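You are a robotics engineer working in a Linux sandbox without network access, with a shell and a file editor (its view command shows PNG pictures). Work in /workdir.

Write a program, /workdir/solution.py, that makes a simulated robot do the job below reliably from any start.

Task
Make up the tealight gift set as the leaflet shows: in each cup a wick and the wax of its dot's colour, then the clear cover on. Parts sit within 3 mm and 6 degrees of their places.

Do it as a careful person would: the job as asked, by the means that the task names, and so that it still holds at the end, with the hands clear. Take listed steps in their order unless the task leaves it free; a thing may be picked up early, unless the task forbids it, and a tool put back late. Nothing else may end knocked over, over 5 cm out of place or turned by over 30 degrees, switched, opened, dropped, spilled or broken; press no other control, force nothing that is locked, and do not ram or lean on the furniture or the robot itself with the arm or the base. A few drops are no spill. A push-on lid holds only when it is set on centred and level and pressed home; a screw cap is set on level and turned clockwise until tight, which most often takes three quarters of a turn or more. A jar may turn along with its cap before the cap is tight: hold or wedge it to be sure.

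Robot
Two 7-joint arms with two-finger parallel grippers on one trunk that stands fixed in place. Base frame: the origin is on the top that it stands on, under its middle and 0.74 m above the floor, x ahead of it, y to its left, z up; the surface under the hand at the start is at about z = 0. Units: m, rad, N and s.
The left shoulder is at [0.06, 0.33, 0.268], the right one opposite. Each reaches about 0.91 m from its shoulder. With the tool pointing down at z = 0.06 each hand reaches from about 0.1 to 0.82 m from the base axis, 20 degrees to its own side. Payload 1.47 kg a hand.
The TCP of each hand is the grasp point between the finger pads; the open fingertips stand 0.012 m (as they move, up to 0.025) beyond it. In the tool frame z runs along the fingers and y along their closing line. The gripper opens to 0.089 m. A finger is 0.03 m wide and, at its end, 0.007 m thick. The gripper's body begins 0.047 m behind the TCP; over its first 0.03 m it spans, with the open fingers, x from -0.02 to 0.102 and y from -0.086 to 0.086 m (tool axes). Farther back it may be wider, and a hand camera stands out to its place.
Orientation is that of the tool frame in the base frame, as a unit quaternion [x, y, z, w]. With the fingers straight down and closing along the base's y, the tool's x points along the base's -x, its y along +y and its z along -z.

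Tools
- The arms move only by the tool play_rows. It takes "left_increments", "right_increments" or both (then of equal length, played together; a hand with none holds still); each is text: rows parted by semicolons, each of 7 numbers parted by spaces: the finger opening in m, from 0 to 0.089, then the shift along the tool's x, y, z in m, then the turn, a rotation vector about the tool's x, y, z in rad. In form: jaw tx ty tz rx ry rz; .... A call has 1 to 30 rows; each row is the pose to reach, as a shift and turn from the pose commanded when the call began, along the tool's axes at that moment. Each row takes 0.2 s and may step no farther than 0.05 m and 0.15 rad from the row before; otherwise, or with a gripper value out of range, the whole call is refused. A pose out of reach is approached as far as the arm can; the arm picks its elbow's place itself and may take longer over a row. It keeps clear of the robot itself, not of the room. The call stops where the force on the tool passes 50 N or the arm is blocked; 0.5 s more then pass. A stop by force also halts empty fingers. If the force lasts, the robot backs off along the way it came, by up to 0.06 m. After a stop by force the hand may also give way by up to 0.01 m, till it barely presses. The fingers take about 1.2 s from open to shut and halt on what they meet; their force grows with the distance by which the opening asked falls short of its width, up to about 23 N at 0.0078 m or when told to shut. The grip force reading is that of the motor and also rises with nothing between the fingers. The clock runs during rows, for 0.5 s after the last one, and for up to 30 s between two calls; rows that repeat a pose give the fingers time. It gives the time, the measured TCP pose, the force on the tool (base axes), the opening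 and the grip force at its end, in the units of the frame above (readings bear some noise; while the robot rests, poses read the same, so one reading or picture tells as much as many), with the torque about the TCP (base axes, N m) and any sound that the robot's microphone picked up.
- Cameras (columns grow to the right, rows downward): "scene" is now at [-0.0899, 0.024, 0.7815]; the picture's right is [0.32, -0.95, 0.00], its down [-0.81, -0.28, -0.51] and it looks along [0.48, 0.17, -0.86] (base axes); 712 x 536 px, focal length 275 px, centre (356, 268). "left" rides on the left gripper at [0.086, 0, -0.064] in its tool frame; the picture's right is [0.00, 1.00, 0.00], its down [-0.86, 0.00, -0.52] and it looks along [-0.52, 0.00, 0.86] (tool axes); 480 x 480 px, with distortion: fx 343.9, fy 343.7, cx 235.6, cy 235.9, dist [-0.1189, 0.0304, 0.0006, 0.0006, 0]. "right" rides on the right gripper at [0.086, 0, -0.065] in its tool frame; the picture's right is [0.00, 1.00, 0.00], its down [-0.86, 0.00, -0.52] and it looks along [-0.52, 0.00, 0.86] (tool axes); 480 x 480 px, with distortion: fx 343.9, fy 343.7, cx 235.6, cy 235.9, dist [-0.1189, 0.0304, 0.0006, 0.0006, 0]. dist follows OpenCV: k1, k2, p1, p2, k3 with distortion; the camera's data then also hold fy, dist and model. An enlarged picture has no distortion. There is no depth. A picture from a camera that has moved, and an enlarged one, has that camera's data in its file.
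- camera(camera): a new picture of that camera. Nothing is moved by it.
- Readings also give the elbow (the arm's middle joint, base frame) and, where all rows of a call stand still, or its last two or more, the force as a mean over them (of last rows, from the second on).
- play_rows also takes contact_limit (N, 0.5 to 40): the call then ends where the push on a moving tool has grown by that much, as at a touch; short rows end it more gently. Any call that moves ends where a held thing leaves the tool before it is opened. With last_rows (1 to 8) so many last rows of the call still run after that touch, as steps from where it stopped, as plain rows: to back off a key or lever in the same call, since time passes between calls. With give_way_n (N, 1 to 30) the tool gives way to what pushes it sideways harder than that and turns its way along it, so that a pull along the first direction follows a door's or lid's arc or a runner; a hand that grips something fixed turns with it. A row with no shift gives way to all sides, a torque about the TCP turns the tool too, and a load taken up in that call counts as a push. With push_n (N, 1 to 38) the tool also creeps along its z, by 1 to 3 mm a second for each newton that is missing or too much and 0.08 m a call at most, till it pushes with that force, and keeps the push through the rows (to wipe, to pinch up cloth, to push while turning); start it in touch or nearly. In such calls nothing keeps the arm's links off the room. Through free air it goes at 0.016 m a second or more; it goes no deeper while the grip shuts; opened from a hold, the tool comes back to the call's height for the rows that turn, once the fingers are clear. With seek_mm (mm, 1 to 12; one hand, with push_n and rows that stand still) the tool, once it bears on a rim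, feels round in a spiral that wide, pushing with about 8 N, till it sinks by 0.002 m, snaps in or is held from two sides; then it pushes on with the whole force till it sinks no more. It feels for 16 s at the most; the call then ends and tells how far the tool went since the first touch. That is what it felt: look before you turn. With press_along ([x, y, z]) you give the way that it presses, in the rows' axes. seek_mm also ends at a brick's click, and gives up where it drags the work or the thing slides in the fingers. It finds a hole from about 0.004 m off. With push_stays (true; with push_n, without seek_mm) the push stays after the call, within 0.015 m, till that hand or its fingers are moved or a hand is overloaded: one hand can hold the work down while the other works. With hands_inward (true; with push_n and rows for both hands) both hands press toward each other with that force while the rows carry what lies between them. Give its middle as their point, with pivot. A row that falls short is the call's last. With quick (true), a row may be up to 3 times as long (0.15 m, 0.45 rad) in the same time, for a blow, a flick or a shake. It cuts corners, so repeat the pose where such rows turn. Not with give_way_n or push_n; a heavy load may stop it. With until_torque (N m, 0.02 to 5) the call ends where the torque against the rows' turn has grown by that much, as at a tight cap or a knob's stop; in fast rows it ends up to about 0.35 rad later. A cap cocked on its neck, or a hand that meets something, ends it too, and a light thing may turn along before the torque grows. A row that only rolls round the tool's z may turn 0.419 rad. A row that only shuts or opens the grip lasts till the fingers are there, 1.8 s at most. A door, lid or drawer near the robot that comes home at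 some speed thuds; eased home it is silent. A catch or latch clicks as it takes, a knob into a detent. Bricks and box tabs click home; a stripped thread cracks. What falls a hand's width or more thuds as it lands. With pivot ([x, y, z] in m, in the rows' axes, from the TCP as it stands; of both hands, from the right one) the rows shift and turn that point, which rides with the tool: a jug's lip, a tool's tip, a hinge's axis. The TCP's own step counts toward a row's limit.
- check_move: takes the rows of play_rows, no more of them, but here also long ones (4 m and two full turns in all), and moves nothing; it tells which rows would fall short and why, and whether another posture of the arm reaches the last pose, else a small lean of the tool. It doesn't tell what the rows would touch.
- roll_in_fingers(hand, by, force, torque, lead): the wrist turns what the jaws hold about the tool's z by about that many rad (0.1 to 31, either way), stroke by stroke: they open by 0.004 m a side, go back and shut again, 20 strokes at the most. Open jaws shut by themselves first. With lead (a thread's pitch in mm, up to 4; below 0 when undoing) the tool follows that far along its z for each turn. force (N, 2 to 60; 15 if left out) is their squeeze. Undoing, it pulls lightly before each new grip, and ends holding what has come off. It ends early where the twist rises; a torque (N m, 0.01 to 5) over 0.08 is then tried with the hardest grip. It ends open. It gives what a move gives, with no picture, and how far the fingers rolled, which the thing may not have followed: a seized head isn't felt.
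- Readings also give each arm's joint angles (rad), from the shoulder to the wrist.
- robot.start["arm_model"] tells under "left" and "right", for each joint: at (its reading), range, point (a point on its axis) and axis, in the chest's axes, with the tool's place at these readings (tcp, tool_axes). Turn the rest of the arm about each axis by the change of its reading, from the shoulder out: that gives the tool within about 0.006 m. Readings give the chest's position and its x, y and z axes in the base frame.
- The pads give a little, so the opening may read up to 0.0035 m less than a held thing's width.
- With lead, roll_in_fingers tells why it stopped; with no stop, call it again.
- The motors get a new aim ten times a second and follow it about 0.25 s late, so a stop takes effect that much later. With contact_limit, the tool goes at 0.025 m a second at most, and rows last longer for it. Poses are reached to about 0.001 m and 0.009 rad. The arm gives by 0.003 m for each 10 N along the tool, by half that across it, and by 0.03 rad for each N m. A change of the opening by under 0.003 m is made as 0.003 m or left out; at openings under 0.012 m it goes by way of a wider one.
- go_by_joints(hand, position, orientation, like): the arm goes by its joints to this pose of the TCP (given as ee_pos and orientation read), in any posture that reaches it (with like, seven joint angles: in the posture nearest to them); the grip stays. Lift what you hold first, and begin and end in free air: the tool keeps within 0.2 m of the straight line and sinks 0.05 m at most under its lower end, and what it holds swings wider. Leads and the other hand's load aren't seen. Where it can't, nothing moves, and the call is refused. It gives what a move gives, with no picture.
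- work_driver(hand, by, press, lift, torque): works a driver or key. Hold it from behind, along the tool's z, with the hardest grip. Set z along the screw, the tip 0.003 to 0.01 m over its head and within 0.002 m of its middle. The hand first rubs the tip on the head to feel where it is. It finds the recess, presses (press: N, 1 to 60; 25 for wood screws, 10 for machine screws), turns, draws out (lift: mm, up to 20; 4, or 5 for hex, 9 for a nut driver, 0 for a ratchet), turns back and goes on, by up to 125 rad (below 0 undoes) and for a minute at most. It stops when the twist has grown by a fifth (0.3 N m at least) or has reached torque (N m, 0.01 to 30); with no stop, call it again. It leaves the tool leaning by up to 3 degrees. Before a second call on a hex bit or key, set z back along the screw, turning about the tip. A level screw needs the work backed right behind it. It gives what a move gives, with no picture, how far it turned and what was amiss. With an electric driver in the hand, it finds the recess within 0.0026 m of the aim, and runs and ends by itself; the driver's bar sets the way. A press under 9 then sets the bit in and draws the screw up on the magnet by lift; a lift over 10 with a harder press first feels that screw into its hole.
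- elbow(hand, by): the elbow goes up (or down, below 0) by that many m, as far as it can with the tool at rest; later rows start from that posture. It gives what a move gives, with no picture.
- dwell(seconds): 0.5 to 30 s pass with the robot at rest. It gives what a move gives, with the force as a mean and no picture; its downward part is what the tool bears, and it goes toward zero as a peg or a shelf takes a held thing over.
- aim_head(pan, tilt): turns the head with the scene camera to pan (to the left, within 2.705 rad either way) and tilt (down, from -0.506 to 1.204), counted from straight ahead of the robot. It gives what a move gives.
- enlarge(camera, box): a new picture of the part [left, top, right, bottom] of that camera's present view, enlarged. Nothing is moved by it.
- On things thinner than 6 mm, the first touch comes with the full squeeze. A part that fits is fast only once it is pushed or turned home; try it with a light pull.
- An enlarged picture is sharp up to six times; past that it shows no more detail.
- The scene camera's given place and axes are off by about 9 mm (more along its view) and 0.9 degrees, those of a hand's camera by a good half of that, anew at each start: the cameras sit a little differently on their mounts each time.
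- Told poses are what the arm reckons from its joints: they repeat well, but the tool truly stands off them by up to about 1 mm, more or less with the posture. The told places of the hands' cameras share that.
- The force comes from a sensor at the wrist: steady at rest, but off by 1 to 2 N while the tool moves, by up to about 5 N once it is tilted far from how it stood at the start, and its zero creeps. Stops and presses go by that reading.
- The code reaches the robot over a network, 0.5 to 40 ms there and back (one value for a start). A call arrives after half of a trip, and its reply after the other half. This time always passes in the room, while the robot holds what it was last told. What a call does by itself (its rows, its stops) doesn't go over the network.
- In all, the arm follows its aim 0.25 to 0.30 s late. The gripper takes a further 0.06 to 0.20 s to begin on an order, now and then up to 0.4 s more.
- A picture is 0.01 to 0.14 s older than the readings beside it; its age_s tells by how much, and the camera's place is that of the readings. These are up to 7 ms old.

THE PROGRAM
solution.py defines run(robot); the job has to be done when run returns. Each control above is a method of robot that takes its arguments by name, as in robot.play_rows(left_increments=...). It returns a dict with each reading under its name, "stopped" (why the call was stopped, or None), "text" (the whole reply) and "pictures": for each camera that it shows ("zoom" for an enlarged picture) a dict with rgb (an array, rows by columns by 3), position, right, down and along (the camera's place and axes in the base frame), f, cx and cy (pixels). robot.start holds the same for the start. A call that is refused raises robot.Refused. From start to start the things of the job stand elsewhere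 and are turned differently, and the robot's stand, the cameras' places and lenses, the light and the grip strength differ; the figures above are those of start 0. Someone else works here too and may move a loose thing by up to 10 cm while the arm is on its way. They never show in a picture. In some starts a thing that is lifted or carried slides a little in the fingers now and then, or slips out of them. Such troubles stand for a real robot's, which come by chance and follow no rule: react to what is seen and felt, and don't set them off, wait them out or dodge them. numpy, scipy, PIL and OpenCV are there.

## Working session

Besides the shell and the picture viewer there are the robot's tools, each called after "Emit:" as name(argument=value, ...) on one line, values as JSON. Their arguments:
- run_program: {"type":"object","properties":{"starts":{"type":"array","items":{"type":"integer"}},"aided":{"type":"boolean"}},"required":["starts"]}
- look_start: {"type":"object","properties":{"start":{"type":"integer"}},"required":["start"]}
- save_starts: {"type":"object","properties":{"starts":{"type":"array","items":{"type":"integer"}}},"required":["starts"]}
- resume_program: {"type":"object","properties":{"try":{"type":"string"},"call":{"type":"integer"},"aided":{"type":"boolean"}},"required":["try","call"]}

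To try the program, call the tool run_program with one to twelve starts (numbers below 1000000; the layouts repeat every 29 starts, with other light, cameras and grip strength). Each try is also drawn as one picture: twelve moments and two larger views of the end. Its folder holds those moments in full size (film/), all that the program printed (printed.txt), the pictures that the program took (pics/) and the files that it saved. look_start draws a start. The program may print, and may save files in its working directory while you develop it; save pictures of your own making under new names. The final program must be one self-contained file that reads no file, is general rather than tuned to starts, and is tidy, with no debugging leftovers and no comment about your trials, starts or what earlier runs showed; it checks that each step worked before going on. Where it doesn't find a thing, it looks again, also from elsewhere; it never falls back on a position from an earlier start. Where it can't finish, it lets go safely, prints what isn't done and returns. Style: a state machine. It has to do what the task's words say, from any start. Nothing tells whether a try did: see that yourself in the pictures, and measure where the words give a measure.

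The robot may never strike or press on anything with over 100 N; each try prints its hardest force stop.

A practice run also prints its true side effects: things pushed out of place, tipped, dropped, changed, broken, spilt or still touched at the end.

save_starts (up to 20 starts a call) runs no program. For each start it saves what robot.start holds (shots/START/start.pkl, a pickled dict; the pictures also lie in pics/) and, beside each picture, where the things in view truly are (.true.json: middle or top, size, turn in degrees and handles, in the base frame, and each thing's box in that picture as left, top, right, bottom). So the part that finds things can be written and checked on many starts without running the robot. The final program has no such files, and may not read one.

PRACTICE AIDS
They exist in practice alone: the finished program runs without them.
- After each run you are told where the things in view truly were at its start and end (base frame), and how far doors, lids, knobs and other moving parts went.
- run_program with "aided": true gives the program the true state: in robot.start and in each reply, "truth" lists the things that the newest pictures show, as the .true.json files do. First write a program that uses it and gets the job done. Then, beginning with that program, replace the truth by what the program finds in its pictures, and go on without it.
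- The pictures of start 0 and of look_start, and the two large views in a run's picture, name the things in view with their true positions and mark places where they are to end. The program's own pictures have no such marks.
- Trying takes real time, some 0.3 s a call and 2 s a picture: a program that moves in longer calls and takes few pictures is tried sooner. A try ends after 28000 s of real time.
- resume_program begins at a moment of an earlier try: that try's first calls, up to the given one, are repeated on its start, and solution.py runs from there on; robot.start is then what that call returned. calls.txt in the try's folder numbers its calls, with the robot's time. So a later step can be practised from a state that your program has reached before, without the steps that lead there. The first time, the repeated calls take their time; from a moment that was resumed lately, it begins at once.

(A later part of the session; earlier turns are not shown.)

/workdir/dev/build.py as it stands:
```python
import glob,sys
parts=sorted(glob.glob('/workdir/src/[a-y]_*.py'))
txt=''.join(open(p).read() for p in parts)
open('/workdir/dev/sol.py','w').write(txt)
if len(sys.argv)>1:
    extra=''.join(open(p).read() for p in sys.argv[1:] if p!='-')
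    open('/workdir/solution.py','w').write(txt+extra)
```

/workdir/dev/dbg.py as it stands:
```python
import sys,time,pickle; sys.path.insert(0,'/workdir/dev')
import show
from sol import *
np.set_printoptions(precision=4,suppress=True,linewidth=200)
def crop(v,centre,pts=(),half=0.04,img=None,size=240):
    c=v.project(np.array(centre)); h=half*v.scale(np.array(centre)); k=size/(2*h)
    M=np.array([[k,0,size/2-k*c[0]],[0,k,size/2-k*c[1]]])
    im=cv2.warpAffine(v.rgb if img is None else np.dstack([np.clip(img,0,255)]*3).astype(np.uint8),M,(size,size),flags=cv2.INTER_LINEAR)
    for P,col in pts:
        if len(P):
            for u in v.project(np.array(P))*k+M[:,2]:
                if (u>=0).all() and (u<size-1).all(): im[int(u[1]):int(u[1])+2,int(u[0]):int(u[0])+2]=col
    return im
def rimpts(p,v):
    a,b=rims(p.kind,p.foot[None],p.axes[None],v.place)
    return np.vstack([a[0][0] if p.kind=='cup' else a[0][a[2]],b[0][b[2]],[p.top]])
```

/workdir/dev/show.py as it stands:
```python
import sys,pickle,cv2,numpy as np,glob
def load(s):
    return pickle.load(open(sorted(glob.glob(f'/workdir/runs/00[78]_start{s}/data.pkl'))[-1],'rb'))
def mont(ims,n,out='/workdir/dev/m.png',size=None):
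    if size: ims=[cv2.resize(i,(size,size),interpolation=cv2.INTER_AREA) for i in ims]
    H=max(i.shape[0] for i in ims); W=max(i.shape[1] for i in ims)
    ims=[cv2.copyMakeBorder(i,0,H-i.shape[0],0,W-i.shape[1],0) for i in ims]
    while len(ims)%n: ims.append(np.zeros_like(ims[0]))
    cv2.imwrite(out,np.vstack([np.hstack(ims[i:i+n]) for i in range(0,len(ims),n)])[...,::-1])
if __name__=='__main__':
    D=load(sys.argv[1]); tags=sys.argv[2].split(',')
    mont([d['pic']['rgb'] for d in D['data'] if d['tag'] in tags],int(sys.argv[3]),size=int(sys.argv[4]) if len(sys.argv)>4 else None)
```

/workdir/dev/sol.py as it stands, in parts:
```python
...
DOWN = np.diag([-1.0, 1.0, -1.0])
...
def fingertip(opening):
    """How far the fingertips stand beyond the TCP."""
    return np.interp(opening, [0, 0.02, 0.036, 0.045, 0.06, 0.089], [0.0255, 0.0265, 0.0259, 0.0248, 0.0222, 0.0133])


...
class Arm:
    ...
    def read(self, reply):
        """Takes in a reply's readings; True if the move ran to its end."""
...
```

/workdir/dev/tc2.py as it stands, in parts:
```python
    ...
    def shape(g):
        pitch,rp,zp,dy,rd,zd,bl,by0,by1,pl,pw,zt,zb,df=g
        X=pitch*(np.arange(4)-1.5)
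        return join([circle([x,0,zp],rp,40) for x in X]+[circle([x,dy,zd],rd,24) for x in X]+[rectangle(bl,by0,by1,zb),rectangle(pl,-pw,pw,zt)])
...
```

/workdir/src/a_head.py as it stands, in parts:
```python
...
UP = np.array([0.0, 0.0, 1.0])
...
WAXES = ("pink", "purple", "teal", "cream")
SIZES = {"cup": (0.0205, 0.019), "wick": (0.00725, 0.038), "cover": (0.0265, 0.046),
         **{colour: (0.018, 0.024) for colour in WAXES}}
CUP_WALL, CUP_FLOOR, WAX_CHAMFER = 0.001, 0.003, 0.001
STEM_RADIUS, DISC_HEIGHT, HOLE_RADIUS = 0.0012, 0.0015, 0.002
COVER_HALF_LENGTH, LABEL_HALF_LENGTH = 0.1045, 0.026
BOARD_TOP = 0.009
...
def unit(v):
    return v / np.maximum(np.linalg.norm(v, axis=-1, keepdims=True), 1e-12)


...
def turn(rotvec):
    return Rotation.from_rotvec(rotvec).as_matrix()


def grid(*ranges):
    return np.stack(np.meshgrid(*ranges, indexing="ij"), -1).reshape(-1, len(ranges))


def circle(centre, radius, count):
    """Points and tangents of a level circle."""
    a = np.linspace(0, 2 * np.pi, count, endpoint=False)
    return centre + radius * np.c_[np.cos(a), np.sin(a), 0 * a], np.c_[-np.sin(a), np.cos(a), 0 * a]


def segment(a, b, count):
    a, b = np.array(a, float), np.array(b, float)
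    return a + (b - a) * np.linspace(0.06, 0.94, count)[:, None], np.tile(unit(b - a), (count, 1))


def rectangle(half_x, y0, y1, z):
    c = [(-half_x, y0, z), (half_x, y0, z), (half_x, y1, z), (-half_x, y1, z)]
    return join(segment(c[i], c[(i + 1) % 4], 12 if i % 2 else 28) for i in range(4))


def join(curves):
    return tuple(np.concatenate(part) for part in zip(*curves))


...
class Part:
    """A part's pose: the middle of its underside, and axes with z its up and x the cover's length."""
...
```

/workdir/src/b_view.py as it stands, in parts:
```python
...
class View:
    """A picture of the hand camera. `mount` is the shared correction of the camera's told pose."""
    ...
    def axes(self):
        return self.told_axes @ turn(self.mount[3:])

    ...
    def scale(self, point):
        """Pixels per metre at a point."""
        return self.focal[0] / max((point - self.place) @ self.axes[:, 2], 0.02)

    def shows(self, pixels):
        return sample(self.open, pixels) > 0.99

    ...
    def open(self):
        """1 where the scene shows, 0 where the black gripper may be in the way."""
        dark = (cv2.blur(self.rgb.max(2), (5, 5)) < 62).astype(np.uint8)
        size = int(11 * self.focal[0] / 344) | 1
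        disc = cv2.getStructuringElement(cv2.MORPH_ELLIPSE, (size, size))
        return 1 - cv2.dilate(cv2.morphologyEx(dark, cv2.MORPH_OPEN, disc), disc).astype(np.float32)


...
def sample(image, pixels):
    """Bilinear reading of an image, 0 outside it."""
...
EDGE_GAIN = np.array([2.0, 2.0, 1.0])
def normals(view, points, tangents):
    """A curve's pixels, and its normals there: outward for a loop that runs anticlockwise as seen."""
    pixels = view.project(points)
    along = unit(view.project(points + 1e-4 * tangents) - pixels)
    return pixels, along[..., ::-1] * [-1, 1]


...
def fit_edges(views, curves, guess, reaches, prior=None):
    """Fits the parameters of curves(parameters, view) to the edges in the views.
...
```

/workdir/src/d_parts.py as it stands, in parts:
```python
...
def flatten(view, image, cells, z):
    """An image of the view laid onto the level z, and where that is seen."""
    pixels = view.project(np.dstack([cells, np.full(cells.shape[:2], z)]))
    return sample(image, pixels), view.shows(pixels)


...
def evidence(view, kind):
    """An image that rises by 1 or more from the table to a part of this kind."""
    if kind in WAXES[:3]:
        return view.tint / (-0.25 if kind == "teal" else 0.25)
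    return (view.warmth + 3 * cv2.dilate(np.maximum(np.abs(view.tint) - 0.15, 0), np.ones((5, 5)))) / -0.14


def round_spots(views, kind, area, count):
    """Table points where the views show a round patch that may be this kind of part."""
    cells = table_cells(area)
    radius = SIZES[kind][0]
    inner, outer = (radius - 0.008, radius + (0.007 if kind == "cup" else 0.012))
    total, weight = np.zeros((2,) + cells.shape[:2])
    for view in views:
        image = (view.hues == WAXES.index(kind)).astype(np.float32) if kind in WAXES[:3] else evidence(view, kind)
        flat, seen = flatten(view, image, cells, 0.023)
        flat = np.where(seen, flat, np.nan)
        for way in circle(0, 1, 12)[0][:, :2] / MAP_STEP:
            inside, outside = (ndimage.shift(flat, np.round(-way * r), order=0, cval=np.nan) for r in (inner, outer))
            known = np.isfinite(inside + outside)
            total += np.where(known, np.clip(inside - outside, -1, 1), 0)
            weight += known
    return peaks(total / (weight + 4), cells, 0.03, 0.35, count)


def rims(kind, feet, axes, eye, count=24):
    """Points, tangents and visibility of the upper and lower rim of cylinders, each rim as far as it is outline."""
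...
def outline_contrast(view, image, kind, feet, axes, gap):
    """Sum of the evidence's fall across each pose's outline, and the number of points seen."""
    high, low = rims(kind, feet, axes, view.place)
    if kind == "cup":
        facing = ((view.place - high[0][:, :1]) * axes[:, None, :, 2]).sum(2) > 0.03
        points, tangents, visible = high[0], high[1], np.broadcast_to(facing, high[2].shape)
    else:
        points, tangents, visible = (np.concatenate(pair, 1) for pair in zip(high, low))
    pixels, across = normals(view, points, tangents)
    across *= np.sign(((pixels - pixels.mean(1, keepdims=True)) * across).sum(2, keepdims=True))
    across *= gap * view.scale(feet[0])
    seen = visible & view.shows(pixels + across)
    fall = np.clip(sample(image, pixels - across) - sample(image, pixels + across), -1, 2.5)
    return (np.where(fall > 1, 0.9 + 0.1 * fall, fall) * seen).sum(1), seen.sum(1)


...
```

View /workdir/dev/m.png

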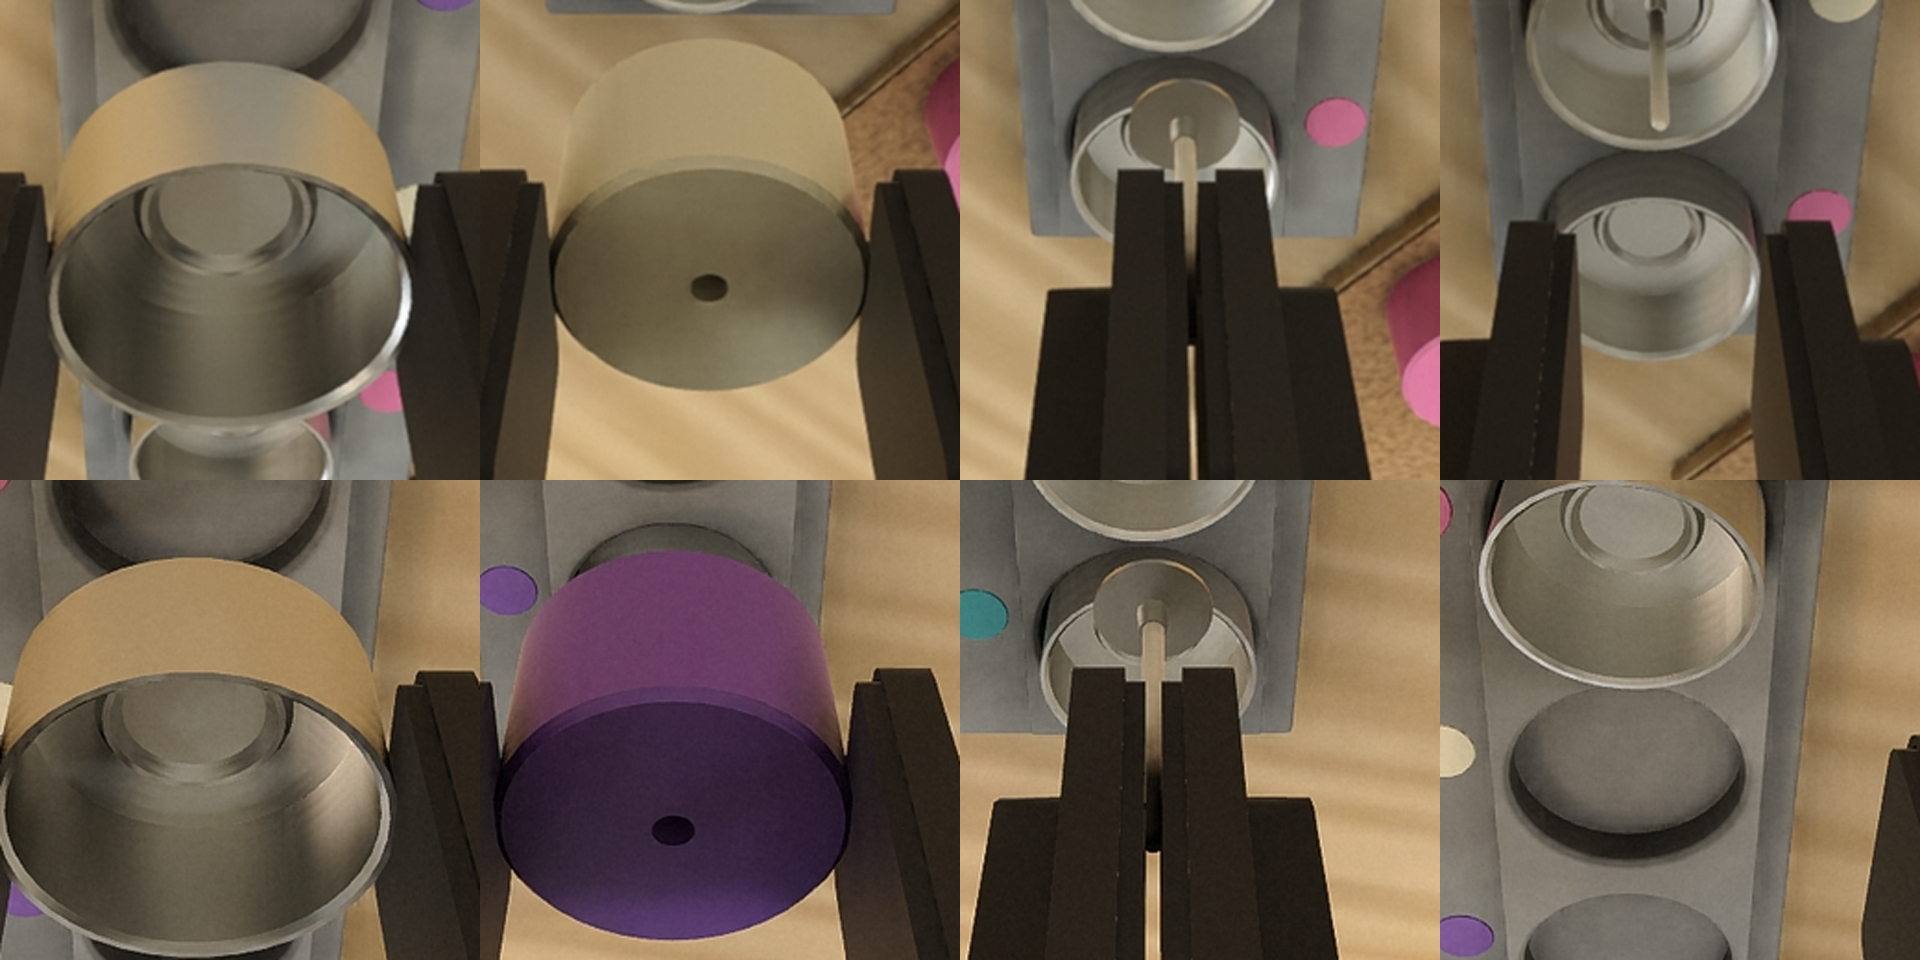

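```bash
cd /workdir; python3 - <<'E'
p='src/d_parts.py'; t=open(p).read()
t=t.replace('''    return (view.warmth + 3 * cv2.dilate(np.maximum(np.abs(view.tint) - 0.15, 0), np.ones((5, 5)))) / -0.14
''','''    return view.warmth / -0.14
''')
t=t.replace('''    return (np.where(fall > 1, 0.9 + 0.1 * fall, fall) * seen).sum(1), seen.sum(1)
''','''    fall = np.where(fall > 1, 0.9 + 0.1 * fall, fall)
    if kind not in WAXES[:3]:
        fall *= np.abs(sample(view.tint, pixels - 2 * across)) < 0.2
    return (fall * seen).sum(1), seen.sum(1)
''')
t=t.replace('''        flat = np.where(seen, flat, np.nan)
''','''        if kind not in WAXES[:3]:
            seen &= np.abs(flatten(view, view.tint, cells, 0.023)[0]) < 0.2
        flat = np.where(seen, flat, np.nan)
''')
open(p,'w').write(t)
E
cat > src/e_edges.py <<'E'


# ---------------------------------------------------------------- parts by their edges

def tube_sides(points, tangents, radius, eye):
    """The two outlines of a thin tube round a curve."""
    offset = radius * unit(np.cross(tangents, points - eye))
    return [(points + sign * offset, tangents, np.ones(points.shape[:-1], bool)) for sign in (1, -1)]


def part_curves(kind, feet, axes, eye):
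    """Points, tangents and visibility of the edges that parts at these poses show to the eye."""
    radius, height = SIZES[kind]
    facing = (((eye - feet) * axes[:, :, 2]).sum(1) > height)[:, None]

    def posed(curve, visible=True):
        points, tangents = (v @ axes.transpose(0, 2, 1) for v in curve)
        return points + feet[:, None], tangents, np.broadcast_to(visible, points.shape[:2])

    if kind == "cover":
        return join_rows([posed(rectangle(COVER_HALF_LENGTH, -radius, radius, height)),
                          posed(rectangle(LABEL_HALF_LENGTH, -LABEL_HALF_WIDTH, LABEL_HALF_WIDTH, height))])
    if kind == "wick":
        disc = posed(circle(UP * DISC_HEIGHT / 2, radius - DISC_HEIGHT / 2, 24))
        outer, inner = tube_sides(*disc[:2], DISC_HEIGHT / 2, eye)
        above = (((eye - feet) * axes[:, :, 2]).sum(1) > 0)[:, None, None]
        stem = posed(segment(UP * 0.005, UP * height, 12))
        tip = posed((np.tile(UP * height, (3, 1)), np.tile(UP, (3, 1))))
        sideways = unit(np.cross(tip[1], tip[0] - eye))
        end = tip[0] - tip[1] * STEM_RADIUS + unit(np.cross(tip[0] - eye, sideways)) * STEM_RADIUS
        return join_rows([(np.where(above, inner[0], outer[0]), *outer[1:]), (end, sideways, tip[2]),
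                          *tube_sides(*stem[:2], STEM_RADIUS, eye)])
    high, low = rims(kind, feet, axes, eye, 36)
    if kind == "cup":
        bead = posed(circle(UP * (height - CUP_BEAD), radius - CUP_BEAD, 36))
        return join_rows([*tube_sides(*bead[:2], CUP_BEAD, eye), low])
    return join_rows([posed(circle(UP * height, radius - WAX_CHAMFER, 48), facing),
                      posed(circle(UP * height, HOLE_RADIUS, 12), facing), low, (*high[:2], high[2] & ~facing)])


def join_rows(curves):
    return tuple(np.concatenate(part, 1) for part in zip(*curves))


def edge_contrast(view, kind, feet, axes, gap):
    """Sum of the change of tone across each pose's edges, at most 1 a point, and the number of points seen."""
    points, tangents, visible = part_curves(kind, feet, axes, view.place)
    pixels, across = normals(view, points, tangents)
    across *= gap * view.scale(feet[0])
    seen = visible & view.shows(pixels)
    change = np.linalg.norm((sample(view.tones, pixels + across) - sample(view.tones, pixels - across)) * EDGE_GAIN, axis=2)
    return (np.tanh(change / 0.25) * seen).sum(1), seen.sum(1)


def nudged(part, x, pivot, frame):
    """A part shifted by x[:3] and turned by x[3:] about a pivot, both along the axes of `frame`."""
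    twist = turn(frame @ x[3:])
    return replace(part, foot=pivot + frame @ x[:3] + twist @ (part.foot - pivot), axes=twist @ part.axes)


def refine(views, part, reaches, stiffness=0.0, frame=np.eye(3)):
    """A part's pose fitted to its edges; its score becomes the share of them that was found."""
    def curves(x, view):
        moved = nudged(part, x, part.top, frame)
        return [v[0] for v in part_curves(part.kind, moved.foot[None], moved.axes[None], view.place)]

    x, share = fit_edges(views, curves, np.zeros(6), reaches, lambda x: x * stiffness)
    return replace(nudged(part, x, part.top, frame), score=share)


def fit_held(view, expected, axes):
    """The pose of a part between the fingers, where it can only slide and swing in the pads' plane."""
    steps = np.arange(-6, 6.1) * 0.0015
    swing = np.arange(-6, 6.1) * (0.02 if expected.kind == "cover" else 0.07)
    moves = grid(steps, [0], steps + 0.003, [0], swing, [0])
    twists = turn(moves[:, 3:] @ axes.T)
    feet = expected.top + moves[:, :3] @ axes.T + twists @ (expected.foot - expected.top)
    change, seen = edge_contrast(view, expected.kind, feet, twists @ expected.axes, 0.0008)
    scores = change / (seen + 5) - 3 * np.linalg.norm(moves[:, :3], axis=1) - 0.05 * np.abs(moves[:, 4])
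    starts = [expected] + [nudged(expected, moves[i], expected.top, axes) for i in np.argsort(-scores)[:2]]
    fits = [refine([view], part, (0.001, 0.0005, 0.0003), np.array([30, 30, 30, 20, 1, 1]), axes) for part in starts]
    return max(fits, key=lambda part: part.score - 5 * np.linalg.norm(part.foot - expected.foot))
E
python3 - <<'E'
p='src/a_head.py'; t=open(p).read()
t=t.replace("CUP_WALL, CUP_FLOOR, WAX_CHAMFER = 0.001, 0.003, 0.001","CUP_BEAD, CUP_FLOOR, WAX_CHAMFER = 0.0006, 0.003, 0.001")
t=t.replace("COVER_HALF_LENGTH, LABEL_HALF_LENGTH = 0.1045, 0.026","COVER_HALF_LENGTH, LABEL_HALF_LENGTH, LABEL_HALF_WIDTH = 0.1045, 0.026, 0.0255")
open(p,'w').write(t)
E
python3 dev/build.py; cat >> dev/dbg.py <<'E'
KINDS={'deep metal cup':'cup','pressed wax blank':'cream','waxed wick':'wick','clear cover':'cover'}
def curvepts(p,v):
    a=part_curves(p.kind,p.foot[None],p.axes[None],v.place); return a[0][a[2]]
E
cat > dev/th.py <<'E'
import sys; sys.path.insert(0,'dev')
from dbg import *
np.set_printoptions(precision=2)
ims=[]
for run in ['009_start8','009_start20']:
    DD=pickle.load(open(f'runs/{run}/data.pkl','rb')); D=DD['data']; n={}
    for d in D:
        k=d['tag'].split()[0]
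        if d['tag'].endswith(('high','low')) and d['w']>0.001 and abs(d['w']-0.0367)>3e-4:
            kind={'wax':'cream'}.get(k,k); v=View(d['pic'],DD['mount'],None); v.open=np.ones((480,480),np.float32)
            i=n[d['tag']]=n.get(d['tag'],-1)+1
            depth={'cup':0.008,'wick':0.012,'wax':[0.005,0.009,0.009,0.012][i%4],'cover':0.02}[k]
            top=d['p']+d['R'][:,2]*(fingertip(d['w'])-depth); ax=d['R']@DOWN
            e=Part(kind,top-ax[:,2]*SIZES[kind][1],ax); t=time.time()
            p=fit_held(v,e,d['R'])
            print(run[-2:],d['tag'],'top',(p.top-e.top)@d['R']*1000,'foot',(p.foot-e.foot)@d['R']*1000,'rot',np.degrees(Rotation.from_matrix(p.axes@e.axes.T).as_rotvec()@d['R']),round(p.score,2),round(time.time()-t,1))
            if d['tag'].endswith('high') and i in(0,2): ims.append(crop(v,p.top if k=='cover' else p.middle,[(curvepts(p,v),(255,0,0))],half=0.08 if k=='cover' else 0.026,size=400))
show.mont(ims,4)
E
python3 dev/th.py
```

```text
t8 cup high top [-4.41 -0.09  1.86] foot [-4.44 -0.06  1.86] rot [-0.1  -0.1  -0.31] 0.85 0.6
t8 cup low top [-4.41  0.03  1.56] foot [-4.19 -0.01  1.56] rot [0.13 0.67 0.  ] 0.8 0.4
t8 cup high top [-3.76 -0.04  1.21] foot [-3.67  0.02  1.21] rot [-0.19  0.26 -0.18] 0.85 0.3
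t8 cup low top [-3.69 -0.05  1.51] foot [-3.49  0.04  1.51] rot [-0.27  0.62 -0.01] 0.85 0.3
t8 cup high top [-3.72 -0.23  2.09] foot [-3.57 -0.5   2.08] rot [0.8  0.45 0.08] 0.86 0.3
t8 cup low top [-3.56  0.06  2.23] foot [-3.5  -0.16  2.23] rot [0.68 0.19 0.18] 0.86 0.3
t8 cup high top [-1.31 -0.04 -1.66] foot [-1.18 -0.02 -1.66] rot [-0.08  0.4   0.1 ] 0.85 0.3
t8 cup low top [-0.98 -0.11 -1.67] foot [-0.79 -0.09 -1.67] rot [-0.04  0.59 -0.04] 0.84 0.3
t8 wick high top [ 3.8  -0.28 -6.62] foot [ 3.65 -0.33 -6.62] rot [ 0.08 -0.22  0.  ] 0.82 0.3
t8 wick low top [ 3.17 -0.44 -4.81] foot [ 1.5  -0.63 -4.85] rot [ 0.27 -2.52  0.39] 0.78 0.3
t8 wax high top [-1.3   0.03 -0.11] foot [-1.32  0.06 -0.11] rot [-0.07 -0.04  0.06] 0.93 0.5
t8 wax low top [-1.31 -0.04 -0.5 ] foot [-1.27  0.02 -0.5 ] rot [-0.13  0.09  0.04] 0.97 0.3
t8 wax high top [-2.44  0.05  0.52] foot [-2.47  0.12  0.52] rot [-0.17 -0.07  0.1 ] 0.99 0.3
t8 wax low top [-1.76 -0.34 -0.25] foot [-1.69 -0.21 -0.25] rot [-0.31  0.18  0.07] 0.92 0.3
t8 wax high top [-1.89  0.02 -0.53] foot [-1.97  0.03 -0.53] rot [-0.02 -0.19  0.01] 0.95 0.3
t8 wax low top [-1.75 -0.05 -0.04] foot [-1.91 -0.07 -0.04] rot [ 0.04 -0.38  0.03] 0.88 0.4
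t8 wax high top [-1.49  0.09 -0.68] foot [-1.69  0.16 -0.68] rot [-0.16 -0.49  0.09] 0.99 0.4
t8 wax low top [-1.42 -0.25 -0.22] foot [-1.63 -0.13 -0.22] rot [-0.29 -0.5   0.03] 0.97 0.3
t8 cover high top [-4.41  0.11  1.57] foot [-3.47  0.01  1.56] rot [ 0.12  1.18 -0.54] 0.7 0.5
t8 cover low top [-4.31  0.33  1.4 ] foot [-3.45  0.23  1.39] rot [ 0.11  1.07 -0.49] 0.72 0.6
20 cup high top [-1.2   0.93  1.1 ] foot [-1.38  0.77  1.1 ] rot [ 0.49 -0.55 -0.47] 0.83 0.5
20 cup low top [-1.39  1.17  0.79] foot [-1.69  0.97  0.79] rot [ 0.62 -0.92 -0.57] 0.75 0.5
20 cup high top [-0.56  0.9   2.26] foot [-1.53  1.3   2.23] rot [-1.16 -2.95 -1.17] 0.79 0.4
20 cup low top [-0.31  0.87  1.4 ] foot [-0.55  0.6   1.39] rot [ 0.83 -0.74 -0.79] 0.82 0.4
20 cup high top [-0.97  1.15  1.25] foot [-0.98  0.86  1.24] rot [ 0.88 -0.02 -0.37] 0.79 0.5
20 cup low top [-0.55  1.1   0.97] foot [-0.61  0.85  0.96] rot [ 0.78 -0.17 -0.33] 0.77 0.5
20 wick high top [-6.06 -0.8  -2.73] foot [-0.93 -0.73 -3.08] rot [-0.11  7.76  0.02] 0.65 0.4
20 wick low top [-1.1  -0.66  1.57] foot [-1.02 -1.06  1.57] rot [ 0.6   0.12 -0.01] 0.75 0.5
20 wick high top [ 1.07 -0.56 -5.7 ] foot [10.83 -0.67 -6.98] rot [ 0.1  14.87 -0.44] 0.82 0.5
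20 wick low top [-0.69 -0.75 -0.37] foot [-0.66 -0.78 -0.37] rot [ 0.04  0.04 -0.  ] 0.76 0.4
20 wax high top [0.94 1.17 0.18] foot [0.55 1.28 0.18] rot [-0.25 -0.92 -0.86] 0.99 0.6
20 wax low top [0.58 1.09 0.42] foot [0.17 1.24 0.42] rot [-0.36 -0.96 -0.32] 0.99 0.4
20 wax high top [0.13 1.24 0.04] foot [-0.27  1.26  0.04] rot [-0.05 -0.97 -0.65] 0.99 0.3
20 wax low top [0.11 1.29 0.01] foot [-0.32  1.31  0.  ] rot [-0.05 -1.04 -0.71] 0.99 0.4
20 wax high top [-0.06  1.35  0.04] foot [-0.5   1.32  0.04] rot [ 0.09 -1.03 -0.89] 0.96 0.3
20 wax low top [ 0.8   1.03 -0.25] foot [ 0.59  1.02 -0.26] rot [ 0.04 -0.49 -0.29] 0.85 0.4
20 wax high top [ 1.16  1.22 -0.5 ] foot [ 0.77  1.3  -0.5 ] rot [-0.17 -0.91 -0.56] 0.91 0.3
20 wax low top [0.95 1.12 0.16] foot [0.43 1.24 0.15] rot [-0.27 -1.23 -0.82] 0.88 0.3
20 cover high top [1.83 0.02 2.46] foot [3.12 0.5  2.44] rot [-0.61  1.6  -0.45] 0.69 0.5
20 cover low top [1.76 0.44 2.87] foot [3.08 0.92 2.85] rot [-0.61  1.65 -0.45] 0.75 0.5
```

View /workdir/dev/m.png

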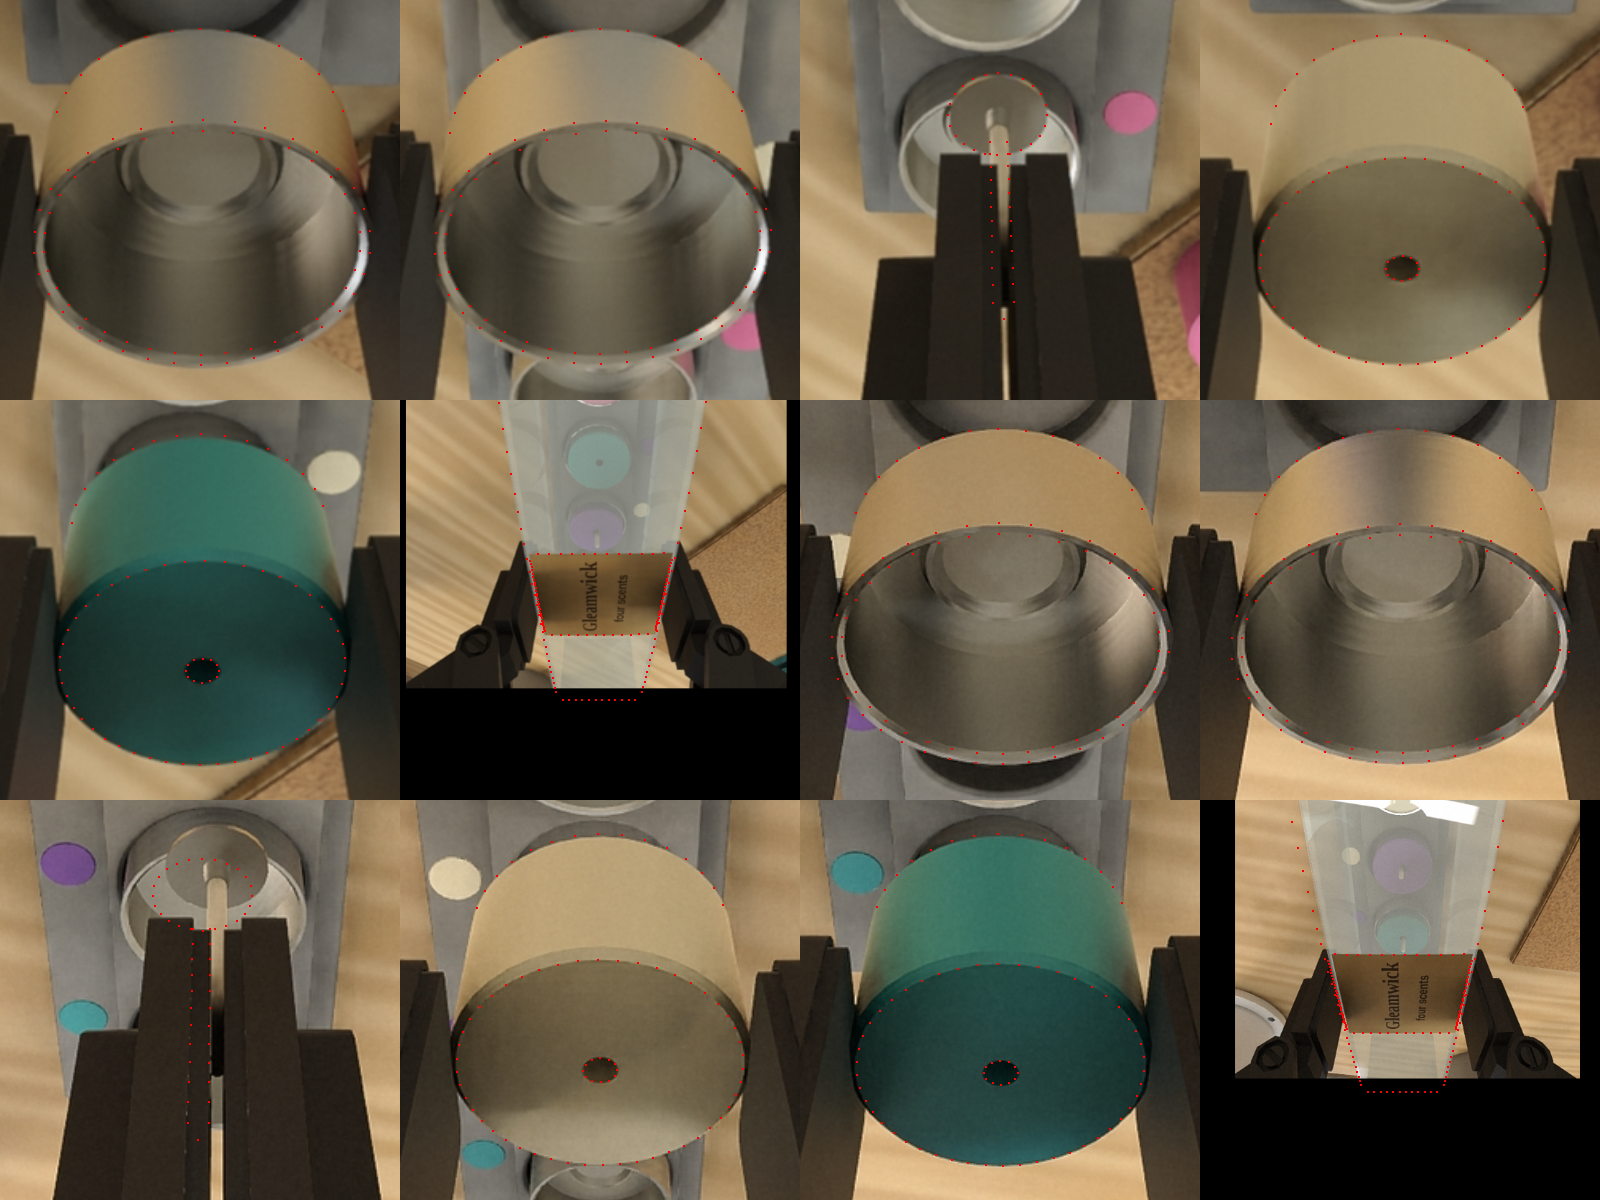

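```bash
cd /workdir; cat > dev/tf.py <<'E'
import sys; sys.path.insert(0,'dev')
from dbg import *
np.set_printoptions(precision=2)
C=pickle.load(open('dev/cal.pkl','rb'))
def fing(w,g):
    za,yb,zc,yd=g; x=0.0155; tip=fingertip(w); out=[]
    for s in (1,-1):
        h=w/2
        out+=[segment((x-0.001,s*(h+0.003),tip-za),(x-0.001,s*(h+0.006),tip-za),8),segment((x,s*(h+yb),tip-0.006),(x,s*(h+yb),tip-0.018),8),
              segment((x,s*(h+0.0085),tip-zc),(x,s*(h+0.0115),tip-zc),8),segment((x,s*(h+yd),tip-0.024),(x,s*(h+yd),tip-0.036),8)]
    return join(out)
g0=np.array([0.001,0.007,0.0205,0.0125]); ims=[]; R=[]
for s in C:
    D=show.load(s); line=f'{s}:'
    for tag in('cal','half','closed'):
        V=[View(d['pic'],C[s][0],(d['p'],d['R'],d['w'])) for d in D['data'] if d['tag']==tag]
        for v in V: v.open=np.ones((480,480),np.float32)
        def curves(x,v):
            P,T=fing(v.tool[2],x[3:]); return v.tool[0]+(P+x[:3])@v.tool[1].T,T@v.tool[1].T,np.ones(len(P),bool)
        x,sh=fit_edges(V,curves,np.r_[0,0,0,g0],(0.003,0.0015,0.0007),lambda x:[x[0]*1e5,x[2]*1e5])
        line+=f' {tag} w{V[0].tool[2]} y{x[1]*1000:.2f} {x[3:]*1000} {sh:.2f}'; R.append(x)
        if s in(1,9): v=V[0]; ims.append(crop(v,v.tool[0]+v.tool[1]@[0.015,0.035*(tag=='cal')+0.02*(tag=='half'),0.005],[(curves(x,v)[0],(255,0,0))],half=0.03,size=400))
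    print(line)
print(np.median(np.array(R).reshape(-1,3,7),0)*1000)
show.mont(ims,3)
E
python3 dev/tf.py
```

```text
1: cal w0.0887 y-0.29 [ 3.35  6.63 22.47  8.59] 0.38 half w0.04 y1.12 [ 3.36  6.9  21.09 11.05] 0.88 closed w0.0 y0.83 [ 3.28  5.71 20.83 11.81] 0.88
9: cal w0.0888 y1.13 [ 1.93  7.4  23.57  8.74] 0.46 half w0.04 y-0.51 [-0.    7.74 19.59 11.48] 0.98 closed w0.0 y-0.54 [-0.16  6.25 19.23 12.09] 0.98
10: cal w0.0887 y0.92 [ 3.56  6.42 18.8   9.47] 0.55 half w0.0401 y1.03 [ 0.71  7.47 19.06 11.27] 0.95 closed w0.0 y1.00 [ 0.57  6.19 18.88 12.04] 1.00
11: cal w0.0889 y0.34 [ 3.61  7.26 22.97  8.81] 0.43 half w0.0399 y0.85 [ 0.97  7.6  19.13 11.66] 0.96 closed w0.0 y1.14 [ 0.71  6.02 18.82 12.01] 0.88
13: cal w0.0887 y0.88 [ 1.65  6.81 22.09  8.88] 0.43 half w0.0401 y-0.55 [ 0.75  7.48 19.74 10.97] 0.92 closed w0.0 y-0.72 [ 0.16  6.2  19.06 11.93] 1.00
15: cal w0.0889 y0.64 [ 1.39  7.83 21.48  9.47] 0.44 half w0.0402 y-1.45 [ 1.91  7.13 19.43 11.28] 0.91 closed w0.0 y-1.88 [ 1.7   5.72 19.22 11.89] 0.88
21: cal w0.0889 y1.07 [ 1.78  7.77 22.28  8.96] 0.50 half w0.0399 y-0.96 [ 2.19  7.19 19.97 10.82] 0.92 closed w0.0 y-0.68 [ 1.99  6.08 19.69 11.8 ] 1.00
22: cal w0.0888 y-0.94 [ 1.31  7.88 23.66  9.31] 0.45 half w0.04 y-3.43 [ 4.12  4.14 21.15 12.73] 0.84 closed w0.0 y-0.87 [ 3.97  5.98 21.12 11.56] 1.00
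24: cal w0.0888 y-1.59 [ 1.34  7.76 22.6  11.48] 0.52 half w0.04 y-0.95 [ 5.39  5.41 18.87 10.63] 0.90 closed w0.0 y0.20 [ 5.21  5.86 22.09 11.34] 0.88
25: cal w0.0888 y-0.97 [ 2.02  7.44 22.59  8.79] 0.51 half w0.04 y0.41 [ 4.09  6.6  22.44 13.06] 0.73 closed w0.0 y0.14 [ 3.99  5.65 22.1  11.59] 0.88
27: cal w0.0888 y-0.07 [ 0.69  8.78 22.81 10.31] 0.42 half w0.0399 y-3.01 [ 3.73  5.26 21.85 11.86] 0.86 closed w0.0 y-1.29 [ 3.53  5.93 21.81 11.47] 1.00
28: cal w0.0888 y2.63 [ 3.34  6.91 23.27 -2.96] 0.51 half w0.0401 y1.24 [-0.06  7.9  18.57 11.45] 0.91 closed w0.0 y1.30 [-0.24  6.3  18.32 12.1 ] 1.00
[[-0.    0.49  0.    1.85  7.42 22.59  8.92]
 [ 0.   -0.53 -0.    2.05  7.16 19.66 11.36]
 [ 0.   -0.2  -0.    1.85  6.   19.46 11.85]]
```

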